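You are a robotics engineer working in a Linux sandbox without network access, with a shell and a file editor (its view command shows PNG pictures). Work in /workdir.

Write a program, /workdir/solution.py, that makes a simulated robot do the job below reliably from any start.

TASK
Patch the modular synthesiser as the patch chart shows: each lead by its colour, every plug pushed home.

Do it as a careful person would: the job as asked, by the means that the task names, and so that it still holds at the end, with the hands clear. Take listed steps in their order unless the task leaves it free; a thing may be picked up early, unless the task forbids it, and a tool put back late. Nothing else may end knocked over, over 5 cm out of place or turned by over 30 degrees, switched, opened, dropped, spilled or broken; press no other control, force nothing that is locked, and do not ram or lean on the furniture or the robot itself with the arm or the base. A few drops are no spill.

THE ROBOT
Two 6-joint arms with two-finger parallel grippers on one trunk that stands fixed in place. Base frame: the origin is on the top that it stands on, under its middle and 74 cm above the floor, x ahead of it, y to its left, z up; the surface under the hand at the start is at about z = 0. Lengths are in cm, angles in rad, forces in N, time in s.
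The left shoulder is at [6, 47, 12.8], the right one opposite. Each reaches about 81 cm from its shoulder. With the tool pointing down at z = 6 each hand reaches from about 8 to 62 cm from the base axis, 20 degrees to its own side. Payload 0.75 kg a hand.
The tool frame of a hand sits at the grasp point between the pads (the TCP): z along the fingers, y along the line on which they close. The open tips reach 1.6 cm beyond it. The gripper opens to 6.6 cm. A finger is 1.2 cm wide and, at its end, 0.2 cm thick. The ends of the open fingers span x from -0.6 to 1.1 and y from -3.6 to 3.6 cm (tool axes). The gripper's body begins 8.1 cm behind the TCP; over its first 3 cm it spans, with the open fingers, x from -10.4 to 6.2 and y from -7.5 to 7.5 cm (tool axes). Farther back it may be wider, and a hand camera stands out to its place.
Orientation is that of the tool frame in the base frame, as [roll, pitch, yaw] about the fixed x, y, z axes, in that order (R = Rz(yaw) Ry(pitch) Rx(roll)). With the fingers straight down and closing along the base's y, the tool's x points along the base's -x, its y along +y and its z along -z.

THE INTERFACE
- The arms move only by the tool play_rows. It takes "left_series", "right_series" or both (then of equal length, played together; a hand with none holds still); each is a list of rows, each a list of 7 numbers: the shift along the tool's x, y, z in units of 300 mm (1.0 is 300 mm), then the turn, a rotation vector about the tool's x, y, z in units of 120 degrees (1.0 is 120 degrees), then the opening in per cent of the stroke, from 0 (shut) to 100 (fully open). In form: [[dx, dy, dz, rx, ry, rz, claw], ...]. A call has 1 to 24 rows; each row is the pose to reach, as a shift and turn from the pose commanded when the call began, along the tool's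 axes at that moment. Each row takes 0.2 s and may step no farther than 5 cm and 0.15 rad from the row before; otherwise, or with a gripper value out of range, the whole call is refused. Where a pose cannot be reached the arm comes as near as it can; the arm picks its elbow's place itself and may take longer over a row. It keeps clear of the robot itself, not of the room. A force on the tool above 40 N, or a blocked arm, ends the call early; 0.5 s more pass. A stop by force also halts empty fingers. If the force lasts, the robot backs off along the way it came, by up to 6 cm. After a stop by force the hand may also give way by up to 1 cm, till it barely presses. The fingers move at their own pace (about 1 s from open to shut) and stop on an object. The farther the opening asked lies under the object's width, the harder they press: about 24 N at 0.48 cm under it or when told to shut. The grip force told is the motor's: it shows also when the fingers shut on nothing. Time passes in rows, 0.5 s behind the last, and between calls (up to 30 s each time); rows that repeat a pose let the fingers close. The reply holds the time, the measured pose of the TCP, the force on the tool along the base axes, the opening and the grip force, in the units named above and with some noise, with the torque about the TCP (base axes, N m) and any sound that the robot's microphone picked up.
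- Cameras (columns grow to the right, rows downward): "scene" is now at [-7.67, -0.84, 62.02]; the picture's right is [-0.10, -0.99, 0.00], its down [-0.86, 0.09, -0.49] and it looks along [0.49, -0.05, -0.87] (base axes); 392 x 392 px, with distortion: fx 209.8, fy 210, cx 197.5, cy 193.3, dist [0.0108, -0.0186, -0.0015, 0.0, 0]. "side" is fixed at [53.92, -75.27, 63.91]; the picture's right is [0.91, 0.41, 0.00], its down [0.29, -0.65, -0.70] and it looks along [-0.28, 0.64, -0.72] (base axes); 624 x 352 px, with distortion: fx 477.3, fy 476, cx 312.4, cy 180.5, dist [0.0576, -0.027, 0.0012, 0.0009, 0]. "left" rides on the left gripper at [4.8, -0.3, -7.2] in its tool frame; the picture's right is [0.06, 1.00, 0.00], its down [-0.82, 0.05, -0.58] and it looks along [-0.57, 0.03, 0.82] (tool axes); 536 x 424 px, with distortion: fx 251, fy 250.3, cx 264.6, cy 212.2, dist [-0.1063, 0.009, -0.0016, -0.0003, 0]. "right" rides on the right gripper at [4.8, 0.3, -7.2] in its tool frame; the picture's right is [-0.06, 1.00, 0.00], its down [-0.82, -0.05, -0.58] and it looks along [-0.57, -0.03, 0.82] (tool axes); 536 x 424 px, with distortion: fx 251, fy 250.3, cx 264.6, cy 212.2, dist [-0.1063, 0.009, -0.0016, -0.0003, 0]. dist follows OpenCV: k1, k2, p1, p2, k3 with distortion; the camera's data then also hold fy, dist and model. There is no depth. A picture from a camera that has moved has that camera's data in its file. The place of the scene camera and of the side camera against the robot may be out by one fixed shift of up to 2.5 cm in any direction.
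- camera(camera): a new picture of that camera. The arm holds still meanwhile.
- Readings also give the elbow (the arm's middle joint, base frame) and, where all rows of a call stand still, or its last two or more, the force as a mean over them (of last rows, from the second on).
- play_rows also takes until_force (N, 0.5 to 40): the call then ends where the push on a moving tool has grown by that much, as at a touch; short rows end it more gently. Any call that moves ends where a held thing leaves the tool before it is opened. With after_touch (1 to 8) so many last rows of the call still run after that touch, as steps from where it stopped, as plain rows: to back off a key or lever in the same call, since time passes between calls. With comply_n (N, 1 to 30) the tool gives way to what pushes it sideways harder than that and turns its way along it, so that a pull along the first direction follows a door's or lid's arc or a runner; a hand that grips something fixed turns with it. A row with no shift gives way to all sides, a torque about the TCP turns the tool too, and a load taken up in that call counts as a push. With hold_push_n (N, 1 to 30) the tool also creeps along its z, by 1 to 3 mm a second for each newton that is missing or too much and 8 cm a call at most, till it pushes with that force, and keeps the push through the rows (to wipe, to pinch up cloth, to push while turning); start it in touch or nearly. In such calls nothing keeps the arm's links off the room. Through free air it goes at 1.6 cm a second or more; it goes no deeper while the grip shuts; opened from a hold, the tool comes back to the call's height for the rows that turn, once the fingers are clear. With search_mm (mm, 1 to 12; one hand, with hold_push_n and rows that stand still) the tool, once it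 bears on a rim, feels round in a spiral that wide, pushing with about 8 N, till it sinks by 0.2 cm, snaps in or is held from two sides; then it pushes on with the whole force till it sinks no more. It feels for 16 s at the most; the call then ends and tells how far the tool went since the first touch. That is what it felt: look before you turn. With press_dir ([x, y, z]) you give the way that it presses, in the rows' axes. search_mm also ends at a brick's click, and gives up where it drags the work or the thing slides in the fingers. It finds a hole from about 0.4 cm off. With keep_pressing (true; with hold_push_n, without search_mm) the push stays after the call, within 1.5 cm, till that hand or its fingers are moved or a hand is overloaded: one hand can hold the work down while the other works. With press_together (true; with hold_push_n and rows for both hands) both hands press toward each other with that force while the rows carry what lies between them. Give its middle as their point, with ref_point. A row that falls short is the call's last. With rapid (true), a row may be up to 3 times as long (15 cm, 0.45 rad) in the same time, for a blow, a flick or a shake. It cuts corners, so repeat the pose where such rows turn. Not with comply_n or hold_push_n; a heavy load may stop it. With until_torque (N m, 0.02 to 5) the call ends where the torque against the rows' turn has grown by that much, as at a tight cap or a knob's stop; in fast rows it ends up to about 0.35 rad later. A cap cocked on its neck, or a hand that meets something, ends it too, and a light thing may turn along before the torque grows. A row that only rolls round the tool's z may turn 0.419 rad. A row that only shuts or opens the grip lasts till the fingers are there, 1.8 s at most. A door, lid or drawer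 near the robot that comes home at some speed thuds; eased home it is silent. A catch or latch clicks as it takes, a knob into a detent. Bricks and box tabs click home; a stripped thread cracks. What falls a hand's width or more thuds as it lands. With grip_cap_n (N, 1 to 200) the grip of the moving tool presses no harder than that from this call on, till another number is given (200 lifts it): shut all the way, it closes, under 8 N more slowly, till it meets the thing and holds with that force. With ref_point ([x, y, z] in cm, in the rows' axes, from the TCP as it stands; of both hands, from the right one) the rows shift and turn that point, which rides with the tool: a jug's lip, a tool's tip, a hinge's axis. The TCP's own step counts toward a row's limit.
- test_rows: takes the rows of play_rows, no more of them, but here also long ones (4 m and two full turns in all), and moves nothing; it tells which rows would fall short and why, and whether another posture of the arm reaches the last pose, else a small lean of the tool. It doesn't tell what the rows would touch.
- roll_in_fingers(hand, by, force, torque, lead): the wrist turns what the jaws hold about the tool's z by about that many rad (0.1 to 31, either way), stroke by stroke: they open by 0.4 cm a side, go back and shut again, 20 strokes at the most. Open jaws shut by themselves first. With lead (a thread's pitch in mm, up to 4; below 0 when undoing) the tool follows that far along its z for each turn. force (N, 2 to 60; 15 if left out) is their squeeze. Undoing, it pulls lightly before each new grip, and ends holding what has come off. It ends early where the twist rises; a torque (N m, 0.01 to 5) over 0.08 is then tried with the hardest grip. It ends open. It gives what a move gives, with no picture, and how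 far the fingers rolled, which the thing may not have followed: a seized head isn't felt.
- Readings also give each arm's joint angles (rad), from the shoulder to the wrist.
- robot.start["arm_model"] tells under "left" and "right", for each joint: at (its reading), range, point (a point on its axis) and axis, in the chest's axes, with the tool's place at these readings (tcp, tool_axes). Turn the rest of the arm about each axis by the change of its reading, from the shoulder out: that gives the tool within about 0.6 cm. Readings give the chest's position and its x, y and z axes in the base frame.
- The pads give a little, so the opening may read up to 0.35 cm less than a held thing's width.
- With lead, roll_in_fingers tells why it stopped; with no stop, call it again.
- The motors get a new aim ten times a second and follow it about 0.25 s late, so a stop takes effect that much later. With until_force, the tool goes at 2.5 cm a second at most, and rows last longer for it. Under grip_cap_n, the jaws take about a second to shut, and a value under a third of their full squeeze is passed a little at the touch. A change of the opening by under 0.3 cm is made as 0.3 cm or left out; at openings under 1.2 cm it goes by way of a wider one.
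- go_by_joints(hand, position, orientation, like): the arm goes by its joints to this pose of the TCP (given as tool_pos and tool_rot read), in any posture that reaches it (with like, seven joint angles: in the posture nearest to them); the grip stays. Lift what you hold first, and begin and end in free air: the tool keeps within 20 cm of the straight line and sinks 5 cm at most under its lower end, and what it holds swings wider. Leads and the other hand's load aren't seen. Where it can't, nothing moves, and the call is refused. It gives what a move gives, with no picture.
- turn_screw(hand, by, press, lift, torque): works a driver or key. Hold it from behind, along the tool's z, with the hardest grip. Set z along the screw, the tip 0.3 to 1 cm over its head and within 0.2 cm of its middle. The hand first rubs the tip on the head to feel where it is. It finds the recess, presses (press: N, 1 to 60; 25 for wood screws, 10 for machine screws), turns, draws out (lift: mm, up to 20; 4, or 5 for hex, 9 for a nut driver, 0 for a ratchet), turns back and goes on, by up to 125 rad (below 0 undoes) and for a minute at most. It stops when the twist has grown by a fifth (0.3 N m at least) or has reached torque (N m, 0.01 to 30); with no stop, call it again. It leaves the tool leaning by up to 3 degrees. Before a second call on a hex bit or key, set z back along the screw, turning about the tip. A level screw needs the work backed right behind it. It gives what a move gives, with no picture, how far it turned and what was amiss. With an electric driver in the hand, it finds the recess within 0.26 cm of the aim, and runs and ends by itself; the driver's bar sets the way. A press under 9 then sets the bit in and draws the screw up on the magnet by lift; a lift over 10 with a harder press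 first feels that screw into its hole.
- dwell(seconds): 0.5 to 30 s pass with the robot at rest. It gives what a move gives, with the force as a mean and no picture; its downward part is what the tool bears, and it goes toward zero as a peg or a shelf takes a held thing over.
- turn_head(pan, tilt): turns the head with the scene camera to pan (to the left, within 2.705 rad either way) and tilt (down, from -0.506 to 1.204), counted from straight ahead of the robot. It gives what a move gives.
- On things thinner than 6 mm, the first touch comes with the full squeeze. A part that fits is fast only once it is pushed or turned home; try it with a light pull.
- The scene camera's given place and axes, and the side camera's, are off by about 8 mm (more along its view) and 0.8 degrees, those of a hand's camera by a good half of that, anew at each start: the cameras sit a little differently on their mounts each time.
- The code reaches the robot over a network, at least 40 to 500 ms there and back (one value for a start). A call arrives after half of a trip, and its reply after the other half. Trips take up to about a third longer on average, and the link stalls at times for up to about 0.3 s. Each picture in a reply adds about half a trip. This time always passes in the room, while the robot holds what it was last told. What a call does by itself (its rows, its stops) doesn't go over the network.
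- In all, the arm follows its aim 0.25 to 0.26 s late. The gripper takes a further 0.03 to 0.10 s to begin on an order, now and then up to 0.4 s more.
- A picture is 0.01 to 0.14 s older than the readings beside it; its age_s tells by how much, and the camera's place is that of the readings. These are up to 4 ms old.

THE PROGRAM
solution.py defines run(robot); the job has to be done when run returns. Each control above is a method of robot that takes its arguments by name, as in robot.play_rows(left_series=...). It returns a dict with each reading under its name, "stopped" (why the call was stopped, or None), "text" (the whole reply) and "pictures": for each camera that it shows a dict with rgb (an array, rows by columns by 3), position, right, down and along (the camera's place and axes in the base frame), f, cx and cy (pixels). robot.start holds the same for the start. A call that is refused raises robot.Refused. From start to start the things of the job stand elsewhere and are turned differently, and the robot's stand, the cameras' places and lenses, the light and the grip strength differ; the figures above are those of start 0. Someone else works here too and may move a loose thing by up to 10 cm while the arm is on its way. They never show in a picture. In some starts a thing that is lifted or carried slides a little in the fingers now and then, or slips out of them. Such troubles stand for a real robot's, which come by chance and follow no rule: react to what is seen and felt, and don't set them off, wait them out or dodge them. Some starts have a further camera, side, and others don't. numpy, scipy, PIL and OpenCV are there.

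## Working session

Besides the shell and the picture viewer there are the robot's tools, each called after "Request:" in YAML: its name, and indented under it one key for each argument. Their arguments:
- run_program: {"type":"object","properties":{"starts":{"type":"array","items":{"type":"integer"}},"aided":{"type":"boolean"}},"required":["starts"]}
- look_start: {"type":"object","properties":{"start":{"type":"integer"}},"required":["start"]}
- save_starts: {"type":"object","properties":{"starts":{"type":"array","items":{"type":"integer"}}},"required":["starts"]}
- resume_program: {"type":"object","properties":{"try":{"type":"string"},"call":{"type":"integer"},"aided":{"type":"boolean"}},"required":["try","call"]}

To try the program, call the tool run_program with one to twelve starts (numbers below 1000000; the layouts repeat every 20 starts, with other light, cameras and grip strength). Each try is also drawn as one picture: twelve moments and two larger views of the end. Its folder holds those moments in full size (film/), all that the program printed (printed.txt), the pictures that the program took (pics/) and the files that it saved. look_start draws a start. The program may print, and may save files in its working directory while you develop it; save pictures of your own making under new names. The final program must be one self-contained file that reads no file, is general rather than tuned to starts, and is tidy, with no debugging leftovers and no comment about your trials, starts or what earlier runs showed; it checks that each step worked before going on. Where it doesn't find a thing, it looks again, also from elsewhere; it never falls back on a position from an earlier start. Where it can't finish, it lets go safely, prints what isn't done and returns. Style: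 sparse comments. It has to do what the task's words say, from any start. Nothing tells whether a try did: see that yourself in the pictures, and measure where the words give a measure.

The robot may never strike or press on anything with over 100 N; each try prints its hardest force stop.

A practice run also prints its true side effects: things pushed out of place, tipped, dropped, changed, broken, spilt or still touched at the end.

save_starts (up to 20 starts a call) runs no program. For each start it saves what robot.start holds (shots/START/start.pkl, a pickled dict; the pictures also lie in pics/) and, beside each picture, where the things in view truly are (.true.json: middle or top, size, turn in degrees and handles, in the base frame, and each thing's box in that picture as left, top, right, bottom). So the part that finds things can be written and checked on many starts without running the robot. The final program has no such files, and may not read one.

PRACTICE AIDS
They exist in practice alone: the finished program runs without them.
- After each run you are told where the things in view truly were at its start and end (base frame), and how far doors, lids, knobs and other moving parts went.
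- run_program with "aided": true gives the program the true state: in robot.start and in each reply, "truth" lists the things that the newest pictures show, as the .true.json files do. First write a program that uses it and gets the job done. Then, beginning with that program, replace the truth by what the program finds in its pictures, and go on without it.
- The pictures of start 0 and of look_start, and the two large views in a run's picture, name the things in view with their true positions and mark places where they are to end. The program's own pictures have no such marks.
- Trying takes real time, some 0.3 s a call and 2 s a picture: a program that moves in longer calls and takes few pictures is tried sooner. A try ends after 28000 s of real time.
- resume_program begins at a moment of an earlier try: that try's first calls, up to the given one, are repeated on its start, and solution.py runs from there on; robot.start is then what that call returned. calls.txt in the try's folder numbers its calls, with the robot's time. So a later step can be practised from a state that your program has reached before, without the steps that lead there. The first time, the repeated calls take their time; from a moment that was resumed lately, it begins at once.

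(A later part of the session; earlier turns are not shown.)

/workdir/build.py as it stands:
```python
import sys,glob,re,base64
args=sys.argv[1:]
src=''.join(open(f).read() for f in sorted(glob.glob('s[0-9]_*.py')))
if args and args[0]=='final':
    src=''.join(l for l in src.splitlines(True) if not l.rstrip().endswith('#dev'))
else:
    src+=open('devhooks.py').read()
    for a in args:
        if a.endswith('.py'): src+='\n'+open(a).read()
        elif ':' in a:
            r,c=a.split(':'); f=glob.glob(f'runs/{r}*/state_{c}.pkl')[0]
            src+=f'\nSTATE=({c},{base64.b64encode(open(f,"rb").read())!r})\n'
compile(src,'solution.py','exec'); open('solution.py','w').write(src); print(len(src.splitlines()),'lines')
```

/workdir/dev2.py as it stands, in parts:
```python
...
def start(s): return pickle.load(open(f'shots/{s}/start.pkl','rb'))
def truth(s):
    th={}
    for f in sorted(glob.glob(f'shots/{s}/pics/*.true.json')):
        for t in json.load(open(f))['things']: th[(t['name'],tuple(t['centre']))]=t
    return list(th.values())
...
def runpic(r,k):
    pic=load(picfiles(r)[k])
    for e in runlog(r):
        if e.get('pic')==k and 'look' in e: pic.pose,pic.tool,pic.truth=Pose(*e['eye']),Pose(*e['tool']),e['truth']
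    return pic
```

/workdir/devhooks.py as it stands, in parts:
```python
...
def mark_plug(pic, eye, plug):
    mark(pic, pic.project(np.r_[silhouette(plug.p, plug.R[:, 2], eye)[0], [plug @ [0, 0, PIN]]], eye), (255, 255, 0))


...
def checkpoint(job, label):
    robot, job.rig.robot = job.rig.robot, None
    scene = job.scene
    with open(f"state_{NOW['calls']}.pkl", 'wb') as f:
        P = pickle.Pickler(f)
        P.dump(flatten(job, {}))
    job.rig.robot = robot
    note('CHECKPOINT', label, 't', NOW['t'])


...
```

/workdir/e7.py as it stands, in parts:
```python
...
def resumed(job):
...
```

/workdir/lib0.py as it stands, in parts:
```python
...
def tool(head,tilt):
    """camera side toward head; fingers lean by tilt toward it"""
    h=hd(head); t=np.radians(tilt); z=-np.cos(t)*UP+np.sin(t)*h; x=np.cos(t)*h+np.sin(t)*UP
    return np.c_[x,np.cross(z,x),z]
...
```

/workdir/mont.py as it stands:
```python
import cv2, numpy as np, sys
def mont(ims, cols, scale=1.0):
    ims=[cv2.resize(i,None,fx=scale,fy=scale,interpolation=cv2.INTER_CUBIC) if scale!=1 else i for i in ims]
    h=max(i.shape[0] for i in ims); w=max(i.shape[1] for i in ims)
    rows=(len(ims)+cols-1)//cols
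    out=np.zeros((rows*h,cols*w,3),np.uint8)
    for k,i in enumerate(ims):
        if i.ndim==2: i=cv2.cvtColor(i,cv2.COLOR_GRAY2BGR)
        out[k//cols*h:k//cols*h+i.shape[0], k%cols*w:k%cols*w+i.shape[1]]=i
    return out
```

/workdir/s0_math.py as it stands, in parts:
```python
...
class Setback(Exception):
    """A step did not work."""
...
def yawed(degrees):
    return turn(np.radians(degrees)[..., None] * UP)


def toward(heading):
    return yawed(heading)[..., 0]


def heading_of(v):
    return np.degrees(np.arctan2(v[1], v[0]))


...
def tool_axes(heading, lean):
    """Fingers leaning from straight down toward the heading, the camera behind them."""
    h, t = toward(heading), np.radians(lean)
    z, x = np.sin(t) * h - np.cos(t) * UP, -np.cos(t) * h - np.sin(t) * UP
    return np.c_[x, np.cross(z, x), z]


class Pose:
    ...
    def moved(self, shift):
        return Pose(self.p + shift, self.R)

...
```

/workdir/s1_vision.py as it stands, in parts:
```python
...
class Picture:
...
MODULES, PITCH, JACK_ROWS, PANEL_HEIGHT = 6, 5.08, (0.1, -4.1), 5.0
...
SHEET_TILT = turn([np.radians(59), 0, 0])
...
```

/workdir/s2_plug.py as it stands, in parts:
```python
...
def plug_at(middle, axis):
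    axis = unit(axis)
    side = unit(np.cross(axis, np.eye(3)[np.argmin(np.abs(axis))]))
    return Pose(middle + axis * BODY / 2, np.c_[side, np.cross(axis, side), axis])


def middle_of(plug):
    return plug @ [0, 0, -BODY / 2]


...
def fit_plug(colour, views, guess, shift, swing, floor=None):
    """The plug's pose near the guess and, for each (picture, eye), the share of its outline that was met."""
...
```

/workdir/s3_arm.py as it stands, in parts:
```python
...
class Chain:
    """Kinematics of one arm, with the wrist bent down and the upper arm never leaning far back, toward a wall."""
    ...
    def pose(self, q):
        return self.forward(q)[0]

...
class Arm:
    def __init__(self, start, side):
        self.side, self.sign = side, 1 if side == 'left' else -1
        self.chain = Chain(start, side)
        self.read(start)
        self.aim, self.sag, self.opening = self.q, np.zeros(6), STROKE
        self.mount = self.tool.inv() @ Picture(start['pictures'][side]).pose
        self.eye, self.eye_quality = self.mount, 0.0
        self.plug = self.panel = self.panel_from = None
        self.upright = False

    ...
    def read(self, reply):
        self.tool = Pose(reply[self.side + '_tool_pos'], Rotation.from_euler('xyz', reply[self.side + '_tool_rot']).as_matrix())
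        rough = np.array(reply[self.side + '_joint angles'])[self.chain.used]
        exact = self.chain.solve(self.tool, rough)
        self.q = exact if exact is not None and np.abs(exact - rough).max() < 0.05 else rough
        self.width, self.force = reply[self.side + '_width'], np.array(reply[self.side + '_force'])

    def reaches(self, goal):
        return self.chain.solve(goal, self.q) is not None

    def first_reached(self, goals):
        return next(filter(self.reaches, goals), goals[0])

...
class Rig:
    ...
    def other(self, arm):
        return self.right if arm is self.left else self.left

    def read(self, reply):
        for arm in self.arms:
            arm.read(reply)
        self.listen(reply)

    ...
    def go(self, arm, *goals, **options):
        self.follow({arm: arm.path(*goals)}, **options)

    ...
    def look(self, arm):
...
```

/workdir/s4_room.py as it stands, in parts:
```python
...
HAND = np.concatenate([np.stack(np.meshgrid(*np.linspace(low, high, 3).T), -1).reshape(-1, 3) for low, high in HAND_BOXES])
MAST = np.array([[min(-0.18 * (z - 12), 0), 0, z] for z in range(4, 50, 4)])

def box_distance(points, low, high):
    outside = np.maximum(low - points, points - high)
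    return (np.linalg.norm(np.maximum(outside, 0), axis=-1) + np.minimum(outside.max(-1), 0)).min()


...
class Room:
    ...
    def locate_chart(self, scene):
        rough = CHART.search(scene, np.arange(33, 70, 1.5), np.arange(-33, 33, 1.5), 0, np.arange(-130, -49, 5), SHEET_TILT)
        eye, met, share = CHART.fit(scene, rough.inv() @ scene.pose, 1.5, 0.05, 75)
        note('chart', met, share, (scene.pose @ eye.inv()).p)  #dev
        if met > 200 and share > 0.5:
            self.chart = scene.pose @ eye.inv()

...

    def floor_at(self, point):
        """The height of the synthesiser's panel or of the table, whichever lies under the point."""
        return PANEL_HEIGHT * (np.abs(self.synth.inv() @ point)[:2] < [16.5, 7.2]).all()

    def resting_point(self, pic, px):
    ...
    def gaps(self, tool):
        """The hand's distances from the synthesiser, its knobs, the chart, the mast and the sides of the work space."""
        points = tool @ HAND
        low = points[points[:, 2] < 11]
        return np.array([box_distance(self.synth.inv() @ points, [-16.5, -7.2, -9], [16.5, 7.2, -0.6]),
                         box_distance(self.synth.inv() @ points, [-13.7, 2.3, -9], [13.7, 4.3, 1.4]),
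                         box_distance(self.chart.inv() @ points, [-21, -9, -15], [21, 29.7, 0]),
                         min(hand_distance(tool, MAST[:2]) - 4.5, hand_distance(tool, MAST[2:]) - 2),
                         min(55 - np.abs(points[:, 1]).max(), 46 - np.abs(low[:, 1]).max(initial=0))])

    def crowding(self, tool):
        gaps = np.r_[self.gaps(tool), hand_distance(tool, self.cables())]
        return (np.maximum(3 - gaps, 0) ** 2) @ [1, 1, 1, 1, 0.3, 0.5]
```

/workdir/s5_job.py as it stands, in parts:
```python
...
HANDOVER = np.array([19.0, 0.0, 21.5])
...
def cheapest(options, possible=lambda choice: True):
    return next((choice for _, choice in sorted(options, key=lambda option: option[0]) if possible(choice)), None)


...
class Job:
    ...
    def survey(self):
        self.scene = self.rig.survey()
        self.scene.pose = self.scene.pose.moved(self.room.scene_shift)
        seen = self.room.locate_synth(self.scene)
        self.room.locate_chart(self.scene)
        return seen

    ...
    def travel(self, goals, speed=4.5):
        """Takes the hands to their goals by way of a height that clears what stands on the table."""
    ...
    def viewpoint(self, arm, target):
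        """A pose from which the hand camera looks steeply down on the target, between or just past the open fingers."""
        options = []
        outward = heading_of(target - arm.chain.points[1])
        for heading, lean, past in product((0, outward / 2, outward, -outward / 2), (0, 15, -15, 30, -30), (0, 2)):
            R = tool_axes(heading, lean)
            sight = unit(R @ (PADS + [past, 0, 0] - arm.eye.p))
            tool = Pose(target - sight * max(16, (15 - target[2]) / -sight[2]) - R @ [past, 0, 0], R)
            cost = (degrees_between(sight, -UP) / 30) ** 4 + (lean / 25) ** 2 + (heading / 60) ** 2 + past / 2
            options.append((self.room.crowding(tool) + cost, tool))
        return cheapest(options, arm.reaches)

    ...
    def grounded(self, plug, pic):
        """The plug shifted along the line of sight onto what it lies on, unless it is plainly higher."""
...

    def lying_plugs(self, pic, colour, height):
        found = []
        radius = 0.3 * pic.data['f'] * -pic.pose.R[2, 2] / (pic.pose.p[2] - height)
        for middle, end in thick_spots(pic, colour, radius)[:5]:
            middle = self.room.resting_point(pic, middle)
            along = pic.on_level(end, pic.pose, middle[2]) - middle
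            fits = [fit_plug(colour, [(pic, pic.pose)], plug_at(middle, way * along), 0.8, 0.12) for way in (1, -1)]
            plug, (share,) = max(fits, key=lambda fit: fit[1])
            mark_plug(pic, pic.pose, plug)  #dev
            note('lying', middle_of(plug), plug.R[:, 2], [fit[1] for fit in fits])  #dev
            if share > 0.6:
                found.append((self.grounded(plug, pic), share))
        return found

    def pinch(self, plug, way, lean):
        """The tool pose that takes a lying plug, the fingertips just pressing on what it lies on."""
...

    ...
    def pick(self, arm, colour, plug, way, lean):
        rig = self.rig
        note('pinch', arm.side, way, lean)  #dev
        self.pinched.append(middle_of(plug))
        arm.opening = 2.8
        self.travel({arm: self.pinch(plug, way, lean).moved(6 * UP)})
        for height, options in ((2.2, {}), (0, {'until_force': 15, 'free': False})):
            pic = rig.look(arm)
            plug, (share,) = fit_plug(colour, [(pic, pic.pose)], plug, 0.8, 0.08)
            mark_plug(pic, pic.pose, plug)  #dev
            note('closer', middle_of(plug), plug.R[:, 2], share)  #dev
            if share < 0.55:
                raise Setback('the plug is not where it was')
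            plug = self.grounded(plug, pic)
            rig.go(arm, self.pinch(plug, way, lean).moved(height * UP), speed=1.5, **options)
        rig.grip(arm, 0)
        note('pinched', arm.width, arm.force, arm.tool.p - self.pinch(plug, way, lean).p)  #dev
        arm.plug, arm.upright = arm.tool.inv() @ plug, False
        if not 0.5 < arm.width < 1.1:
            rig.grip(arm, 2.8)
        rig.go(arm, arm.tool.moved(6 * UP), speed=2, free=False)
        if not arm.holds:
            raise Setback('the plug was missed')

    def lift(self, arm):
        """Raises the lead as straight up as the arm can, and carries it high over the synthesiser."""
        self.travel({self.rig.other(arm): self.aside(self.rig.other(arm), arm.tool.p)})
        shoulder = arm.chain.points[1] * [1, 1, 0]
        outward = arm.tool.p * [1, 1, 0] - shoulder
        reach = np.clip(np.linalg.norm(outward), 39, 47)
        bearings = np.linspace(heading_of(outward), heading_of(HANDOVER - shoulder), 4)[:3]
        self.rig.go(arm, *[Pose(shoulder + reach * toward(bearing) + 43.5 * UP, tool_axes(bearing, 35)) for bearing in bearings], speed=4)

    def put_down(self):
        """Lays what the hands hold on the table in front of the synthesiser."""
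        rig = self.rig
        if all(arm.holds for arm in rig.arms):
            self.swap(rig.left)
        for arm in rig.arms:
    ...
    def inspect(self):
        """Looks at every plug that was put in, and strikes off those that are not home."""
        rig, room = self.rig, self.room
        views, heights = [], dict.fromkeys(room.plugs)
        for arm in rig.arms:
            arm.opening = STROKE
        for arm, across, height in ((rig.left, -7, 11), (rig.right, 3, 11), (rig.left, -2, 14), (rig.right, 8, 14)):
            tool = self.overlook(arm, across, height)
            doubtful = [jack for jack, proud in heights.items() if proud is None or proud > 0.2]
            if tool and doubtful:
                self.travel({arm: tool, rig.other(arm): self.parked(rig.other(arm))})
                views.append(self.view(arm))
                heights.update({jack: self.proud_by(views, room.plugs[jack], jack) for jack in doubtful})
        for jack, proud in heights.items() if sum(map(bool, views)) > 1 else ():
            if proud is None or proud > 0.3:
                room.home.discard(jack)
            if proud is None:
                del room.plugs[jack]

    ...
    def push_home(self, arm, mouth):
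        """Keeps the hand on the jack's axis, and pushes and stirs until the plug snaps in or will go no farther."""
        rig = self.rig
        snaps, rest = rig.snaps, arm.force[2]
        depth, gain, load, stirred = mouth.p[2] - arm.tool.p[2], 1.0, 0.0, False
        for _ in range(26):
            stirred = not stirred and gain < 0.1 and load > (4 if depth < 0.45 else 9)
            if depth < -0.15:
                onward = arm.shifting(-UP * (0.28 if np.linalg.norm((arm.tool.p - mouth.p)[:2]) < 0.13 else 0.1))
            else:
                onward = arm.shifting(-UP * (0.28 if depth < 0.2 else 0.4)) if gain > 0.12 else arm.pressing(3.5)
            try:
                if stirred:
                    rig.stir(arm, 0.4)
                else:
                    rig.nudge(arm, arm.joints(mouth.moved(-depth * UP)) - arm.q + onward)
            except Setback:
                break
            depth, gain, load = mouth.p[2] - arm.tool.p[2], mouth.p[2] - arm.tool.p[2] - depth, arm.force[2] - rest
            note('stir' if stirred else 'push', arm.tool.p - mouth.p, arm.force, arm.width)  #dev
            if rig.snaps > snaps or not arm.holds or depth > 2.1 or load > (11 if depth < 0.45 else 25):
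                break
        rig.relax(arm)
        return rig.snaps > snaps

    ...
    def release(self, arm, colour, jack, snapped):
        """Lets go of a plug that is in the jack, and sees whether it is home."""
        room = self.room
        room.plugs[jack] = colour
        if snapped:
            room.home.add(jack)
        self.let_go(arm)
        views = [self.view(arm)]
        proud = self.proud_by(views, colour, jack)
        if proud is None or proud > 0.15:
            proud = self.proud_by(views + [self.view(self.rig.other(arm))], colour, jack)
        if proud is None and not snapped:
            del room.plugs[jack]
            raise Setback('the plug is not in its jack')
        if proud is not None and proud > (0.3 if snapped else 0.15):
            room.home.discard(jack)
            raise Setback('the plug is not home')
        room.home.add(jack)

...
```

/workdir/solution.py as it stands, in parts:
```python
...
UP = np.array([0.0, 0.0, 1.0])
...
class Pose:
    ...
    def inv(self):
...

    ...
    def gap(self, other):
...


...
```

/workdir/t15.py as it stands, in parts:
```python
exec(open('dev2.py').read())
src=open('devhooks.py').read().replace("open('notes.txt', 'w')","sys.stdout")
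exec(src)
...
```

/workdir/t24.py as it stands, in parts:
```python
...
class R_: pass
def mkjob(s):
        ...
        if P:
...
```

```bash
cd /workdir && python3 - <<'E'
s=open('s5_job.py').read()
def rep(a,b):
    global s
    assert s.count(a)==1,(s.count(a),a)
    s=s.replace(a,b)
rep('''            if share > 0.6:
                found.append((self.grounded(plug, pic), share))
        return found
''','''            if share > 0.6 and np.linalg.norm(middle - pic.pose.p) < 40:
                found.append((self.grounded(plug, pic), share))
        return found

    def seen_closer(self, pic, colour, plug):
        seen, (share,) = fit_plug(colour, [(pic, pic.pose)], plug, 0.8, 0.08)
        mark_plug(pic, pic.pose, seen)  #dev
        note('closer', middle_of(seen), seen.R[:, 2], share)  #dev
        if share > 0.55:
            return self.grounded(seen, pic)
        alike = [other for other, _ in self.lying_plugs(pic, colour, middle_of(plug)[2]) if other.R[:, 2] @ plug.R[:, 2] > 0.9]
        seen = cheapest([(other.gap(plug)[0], other) for other in alike], lambda other: other.gap(plug)[0] < 6)
        if seen is None:
            raise Setback('the plug is not where it was')
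        return seen
''')
rep('''        self.travel({arm: self.pinch(plug, way, lean).moved(6 * UP)})
        for height, options in ((2.2, {}), (0, {'until_force': 15, 'free': False})):
            pic = rig.look(arm)
            plug, (share,) = fit_plug(colour, [(pic, pic.pose)], plug, 0.8, 0.08)
            mark_plug(pic, pic.pose, plug)  #dev
            note('closer', middle_of(plug), plug.R[:, 2], share)  #dev
            if share < 0.55:
                raise Setback('the plug is not where it was')
            plug = self.grounded(plug, pic)
            rig.go(arm, self.pinch(plug, way, lean).moved(height * UP), speed=1.5, **options)
''','''        self.travel({arm: self.pinch(plug, way, lean).moved(6 * UP)})
        for height, options in ((2.2, {}), (0, {'until_force': 15, 'free': False})):
            plug = self.seen_closer(rig.look(arm), colour, plug)
            rig.go(arm, self.pinch(plug, way, lean).moved(height * UP), speed=1.5, **options)
''')
rep('''        if not arm.holds:
            raise Setback('the plug was missed')

    def lift(self, arm):
''','''        if not arm.holds:
            raise Setback('the plug was missed')
        self.draw_out(arm, plug)

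    def draw_out(self, arm, plug):
        """Pulls a cable that may be caught under the synthesiser straight up from there, so as not to drag it."""
        run = middle_of(plug) - np.outer(range(12), plug.R[:, 2] * [1, 1, 0])
        gaps = np.array([max(self.room.footprint_gap(point), 0) for point in run])
        if gaps[0] > 0 and gaps.min() < 2:
            foot = run[np.argmax(gaps < gaps.min() + 0.6)] * [1, 1, 0]
            stops = [Pose(foot + 10 * UP, arm.tool.R), Pose(foot + 32 * UP, tool_axes(arm.bearing(foot), 25))]
            note('draw out', foot, [(arm.reaches(tool), self.room.crowding(tool)) for tool in stops])  #dev
            self.rig.go(arm, *[tool for tool in stops if arm.reaches(tool) and self.room.crowding(tool) < 2], speed=2, free=False)
            self.survey()

    def lift(self, arm):
''')
rep('''        outward = heading_of(target - arm.chain.points[1])
''','''        outward = arm.bearing(target)
''')
rep('''        shoulder = arm.chain.points[1] * [1, 1, 0]
        outward = arm.tool.p * [1, 1, 0] - shoulder
        reach = np.clip(np.linalg.norm(outward), 39, 47)
        bearings = np.linspace(heading_of(outward), heading_of(HANDOVER - shoulder), 4)[:3]
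        self.rig.go(arm, *[Pose(shoulder + reach * toward(bearing) + 43.5 * UP, tool_axes(bearing, 35)) for bearing in bearings], speed=4)
''','''        reach = np.clip(np.linalg.norm((arm.tool.p - arm.foot)[:2]), 39, 47)
        bearings = np.linspace(arm.bearing(arm.tool.p), arm.bearing(HANDOVER), 4)[:3]
        self.rig.go(arm, *[Pose(arm.foot + reach * toward(b) + 43.5 * UP, tool_axes(b, 35)) for b in bearings], speed=4)
''')
rep('''        """Keeps the hand on the jack's axis, and pushes and stirs until the plug snaps in or will go no farther."""''',
'''        """Keeps the hand on the jack's axis, and pushes and stirs until the plug will go no farther; tells if it snapped."""''')
rep('''            if rig.snaps > snaps or not arm.holds or depth > 2.1 or load > (11 if depth < 0.45 else 25):
''','''            if rig.snaps > snaps and (gain < 0.1 and load > 8 or load > 13):
                break
            if not arm.holds or depth > 2.3 or load > (11 if depth < 0.45 else 25):
''')
rep('''        if proud is not None and proud > (0.3 if snapped else 0.15):''','''        if proud is not None and proud > (0.2 if snapped else 0.15):''')
rep('''if proud is None or proud > 0.2]''','''if proud is None or proud > 0.15]''')
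rep('''            if proud is None or proud > 0.3:''','''            if proud is None or proud > 0.24:''')
open('s5_job.py','w').write(s)
s=open('s3_arm.py').read()
rep('''        self.chain = Chain(start, side)
''','''        self.chain = Chain(start, side)
        self.foot = self.chain.points[1] * [1, 1, 0]
''')
rep('''    def reaches(self, goal):''','''    def bearing(self, place):
        return heading_of(place - self.foot)

    def reaches(self, goal):''')
open('s3_arm.py','w').write(s)
s=open('s4_room.py').read()
rep('''    def floor_at(self, point):
        """The height of the synthesiser's panel or of the table, whichever lies under the point."""
        return PANEL_HEIGHT * (np.abs(self.synth.inv() @ point)[:2] < [16.5, 7.2]).all()
''','''    def footprint_gap(self, point):
        return box_distance((self.synth.inv() @ point)[:2], -HALF_CASE, HALF_CASE)

    def floor_at(self, point):
        """The height of the synthesiser's panel or of the table, whichever lies under the point."""
        return PANEL_HEIGHT * (self.footprint_gap(point) < 0)
''')
rep('''box_distance(self.synth.inv() @ points, [-16.5, -7.2, -9], [16.5, 7.2, -0.6])''','''box_distance(self.synth.inv() @ points, [*-HALF_CASE, -9], [*HALF_CASE, -0.6])''')
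rep('''MAST = np''','''HALF_CASE = np.array([16.5, 7.2])
MAST = np''')
open('s4_room.py','w').write(s)
s=open('devhooks.py').read()
rep('''            job.rig.robot = robot
            resumed(job)''','''            job.rig.robot = robot
            for arm in job.rig.arms: arm.foot = arm.chain.points[1] * [1, 1, 0]
            resumed(job)''')
open('devhooks.py','w').write(s)
E
python3 - <<'E'
exec(open('/workdir/dev2.py').read())
from t24 import mkjob
note=lambda *a:print(*a); mark_plug=lambda *a:None
job,T=mkjob(8)
job.__class__=Job
for k in (41,44,47):
    pic=runpic('025_start48',k)
    g=[l for l in open('runs/025_start48/notes.txt') if f' p{k}] closer' in l][0]; import re
    v=np.array([float(x) for x in re.findall(r'-?\d+\.?\d*',g.split('closer')[1])])
    p=job.seen_closer(pic,'yellow',plug_at(np.r_[v[:2],.5],v[3:6]*[1,1,0]))
    print('->',middle_of(p),[t['centre'] for t in pic.truth if t['name']=='yellow plug'])
E
```

```text
closer [ 20.373 -21.102   0.437] [-0.968 -0.249  0.004] 0.28
lying [ 15.835 -25.655  -0.494] [-0.98  -0.197 -0.031] [[np.float64(0.5006257965687299)], [np.float64(0.92)]]
lying [ 15.135 -21.888  -0.563] [-0.983 -0.182 -0.026] [[np.float64(0.5567153836959652)], [np.float64(0.94)]]
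lying [ 23.008 -20.341  -0.055] [0.982 0.187 0.022] [[np.float64(0.38)], [np.float64(0.42)]]
-> [ 15.16 -21.82   0.5 ] [[14.4, -21.4, 0.5], [15.1, -25.0, 0.5]]
closer [ 20.636 -24.891   0.125] [-0.988 -0.154  0.003] 0.38
lying [ 15.797 -25.497  -0.594] [-0.981 -0.19  -0.029] [[np.float64(0.5177993591431967)], [np.float64(0.98)]]
lying [ 15.095 -21.765  -0.791] [-0.984 -0.175 -0.028] [[np.float64(0.5652173810509971)], [np.float64(0.94)]]
-> [ 15.803 -25.409   0.5  ] [[14.4, -21.4, 0.5], [15.1, -25.0, 0.5]]
closer [ 20.55  -24.911  -0.092] [-0.985 -0.169  0.022] 0.44
lying [ 15.125 -21.739  -0.789] [-0.984 -0.176 -0.029] [[np.float64(0.5833895850911538)], [np.float64(0.9)]]
lying [ 15.837 -25.471  -0.478] [-0.982 -0.189 -0.03 ] [[np.float64(0.5416666787738604)], [np.float64(0.96)]]
-> [ 15.841 -25.384   0.5  ] [[14.4, -21.4, 0.5], [15.1, -25.0, 0.5]]
```

```bash
cd /workdir && python3 - <<'E'
s=open('s5_job.py').read()
def rep(a,b):
    global s
    assert s.count(a)==1,(s.count(a),a)
    s=s.replace(a,b)
rep('''        if gaps[0] > 0 and gaps.min() < 2:
            foot = run[np.argmax(gaps < gaps.min() + 0.6)] * [1, 1, 0]
            stops = [Pose(foot + 10 * UP, arm.tool.R), Pose(foot + 32 * UP, tool_axes(arm.bearing(foot), 25))]
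            note('draw out', foot, [(arm.reaches(tool), self.room.crowding(tool)) for tool in stops])  #dev
            self.rig.go(arm, *[tool for tool in stops if arm.reaches(tool) and self.room.crowding(tool) < 2], speed=2, free=False)
            self.survey()
''','''        edge = run[np.argmax(gaps < gaps.min() + 0.6)] * [1, 1, 0]
        stops = [Pose(edge + 10 * UP, arm.tool.R), Pose(edge + 32 * UP, tool_axes(arm.bearing(edge), 25))]
        note('draw out', gaps.min(), edge, [(arm.reaches(tool), self.room.crowding(tool)) for tool in stops])  #dev
        stops = [tool for tool in stops if arm.reaches(tool) and self.room.crowding(tool) < 2]
        if stops and gaps[0] > 0 and gaps.min() < 2:
            self.rig.go(arm, *stops, speed=2, free=False)
            self.survey()
''')
open('s5_job.py','w').write(s)
E
cat > t25.py <<'E'
exec(open('t24.py').read().split("if __name__")[0])
for s in range(20):
    r=R_(); r.start=start(s); job=Job(r); T=truth(s)
    sy=[t for t in T if 'synthes' in t['name']][0]; job.room.synth=Pose([*sy['centre'][:2],5],yawed(sy['yaw']))
    job.room.locate_chart(Picture(r.start['pictures']['scene']))
    if job.room.chart is None: job.room.chart=Pose([50,-5,0],yawed(-90)@SHEET_TILT)
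    for c in ('red','yellow'):
        lead=[t for t in T if t['name']==c+' synth lead']
        for p in [t for t in T if t['name']==c+' plug'] if lead else []:
            m=np.array(p['centre']); d=toward(p['yaw']+90); d*=np.sign(d@(np.array(lead[0]['centre'])-m))
            plug=plug_at(m,-d); arm=job.rig.left if m[1]>0 else job.rig.right
            arm.tool=job.pinch(plug,1,0).moved(6*UP)
            got=[]
            note=lambda *a: got.append(a) if a[0]=='draw out' else None
            job.rig.go=lambda *a,**k: got.append('GO'); job.survey=lambda:0
            job.draw_out(arm,plug)
            if got[0][1]<2: print(s,c,round(got[0][1],1),got[0][2].round(0),[(a,round(float(b),1)) for a,b in got[0][3]],got[1:])
        job.room.plugs={(0,0):'red',(1,0):'red'}
E
python3 t25.py
```

```text
1 yellow 0.9 [ 22. -16.   0.] [(True, 0.0), (False, 0.0)] ['GO']
1 yellow 0.0 [ 23. -19.   0.] [(True, 0.0), (False, 0.0)] ['GO']
4 red 0.0 [27.  8.  0.] [(True, 0.0), (True, 0.0)] ['GO']
4 red 0.0 [26.  5.  0.] [(True, 0.0), (True, 0.0)] ['GO']
7 yellow 0.0 [ 21. -14.   0.] [(True, 0.0), (False, 0.0)] ['GO']
7 yellow 1.0 [ 20. -17.   0.] [(True, 0.0), (False, 0.0)] ['GO']
8 yellow 1.7 [ 25. -19.   0.] [(True, 0.0), (False, 0.0)] ['GO']
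9 red 1.7 [26. 14.  0.] [(True, 0.0), (True, 0.0)] ['GO']
10 red 0.0 [22. 19.  0.] [(True, 0.0), (False, 0.0)] ['GO']
10 yellow 0.1 [ 35. -13.   0.] [(True, 0.1), (True, 0.0)] ['GO']
11 yellow 1.0 [ 29. -12.   0.] [(True, 0.0), (True, 0.0)] ['GO']
12 red 2.0 [30. 17.  0.] [(True, 0.0), (True, 0.0)] ['GO']
12 yellow 0.0 [ 18. -15.   0.] [(True, 0.0), (False, 0.0)] ['GO']
12 yellow 0.0 [ 22. -17.   0.] [(True, 0.0), (False, 0.0)] ['GO']
13 yellow 0.0 [ 28. -15.   0.] [(True, 0.0), (True, 0.0)] ['GO']
13 yellow 0.0 [ 27. -19.   0.] [(True, 0.0), (False, 0.0)] ['GO']
14 red 1.7 [36. 20.  0.] [(True, 0.0), (True, 0.0)] ['GO']
15 red 0.0 [26. 11.  0.] [(True, 0.0), (True, 0.0)] ['GO']
15 red 0.0 [26.  8.  0.] [(True, 0.0), (True, 0.0)] ['GO']
16 yellow 0.0 [ 22. -14.   0.] [(True, 0.0), (False, 0.0)] ['GO']
16 yellow 0.0 [ 26. -17.   0.] [(True, 0.0), (False, 0.0)] ['GO']
17 red 0.0 [23. 14.  0.] [(True, 0.0), (False, 0.0)] ['GO']
17 red 0.9 [22. 11.  0.] [(True, 0.0), (True, 0.0)] ['GO']
17 yellow 0.9 [ 20. -19.   0.] [(True, 0.0), (False, 0.0)] ['GO']
```

```bash
cd /workdir && cat > t26.py <<'E'
exec(open('dev2.py').read())
arm=Arm(start(0),'right')
for z in (16,22,26,30,34,43.5):
    print(z,[(r,[l for l in range(-20,61,10) if arm.reaches(Pose(arm.foot+r*toward(60)+z*UP,tool_axes(60,l)))]) for r in (28,31,34,37)])
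E
python3 t26.py
```

```text
16 [(28, [-20, -10]), (31, [-20, -10, 0]), (34, [-20, -10, 0, 10]), (37, [-20, -10, 0, 10, 20])]
22 [(28, [-20, -10]), (31, [-20, -10, 0]), (34, [-20, -10, 0, 10]), (37, [-20, -10, 0, 10, 20])]
26 [(28, [-20, -10]), (31, [-20, -10, 0]), (34, [-20, -10, 0, 10]), (37, [-20, -10, 0, 10, 20])]
30 [(28, [-20, -10]), (31, [-10, 0]), (34, [-10, 0, 10]), (37, [-10, 0, 10, 20])]
34 [(28, [-10, 0]), (31, [-10, 0]), (34, [0, 10]), (37, [0, 10, 20])]
43.5 [(28, [10]), (31, [20]), (34, [20]), (37, [20, 30])]
```

```bash
cd /workdir && python3 - <<'E'
s=open('s5_job.py').read()
def rep(a,b):
    global s
    assert s.count(a)==1,(s.count(a),a)
    s=s.replace(a,b)
rep('''        stops = [Pose(edge + 10 * UP, arm.tool.R), Pose(edge + 32 * UP, tool_axes(arm.bearing(edge), 25))]
''','''        top = arm.first_reached([Pose(edge + 32 * UP, tool_axes(arm.bearing(edge), lean)) for lean in (20, 10, 0, -10)])
        stops = [Pose(edge + 10 * UP, arm.tool.R), top]
''')
open('s5_job.py','w').write(s)
E
python3 t25.py | grep False; python3 build.py
```

```text
1693 lines
```

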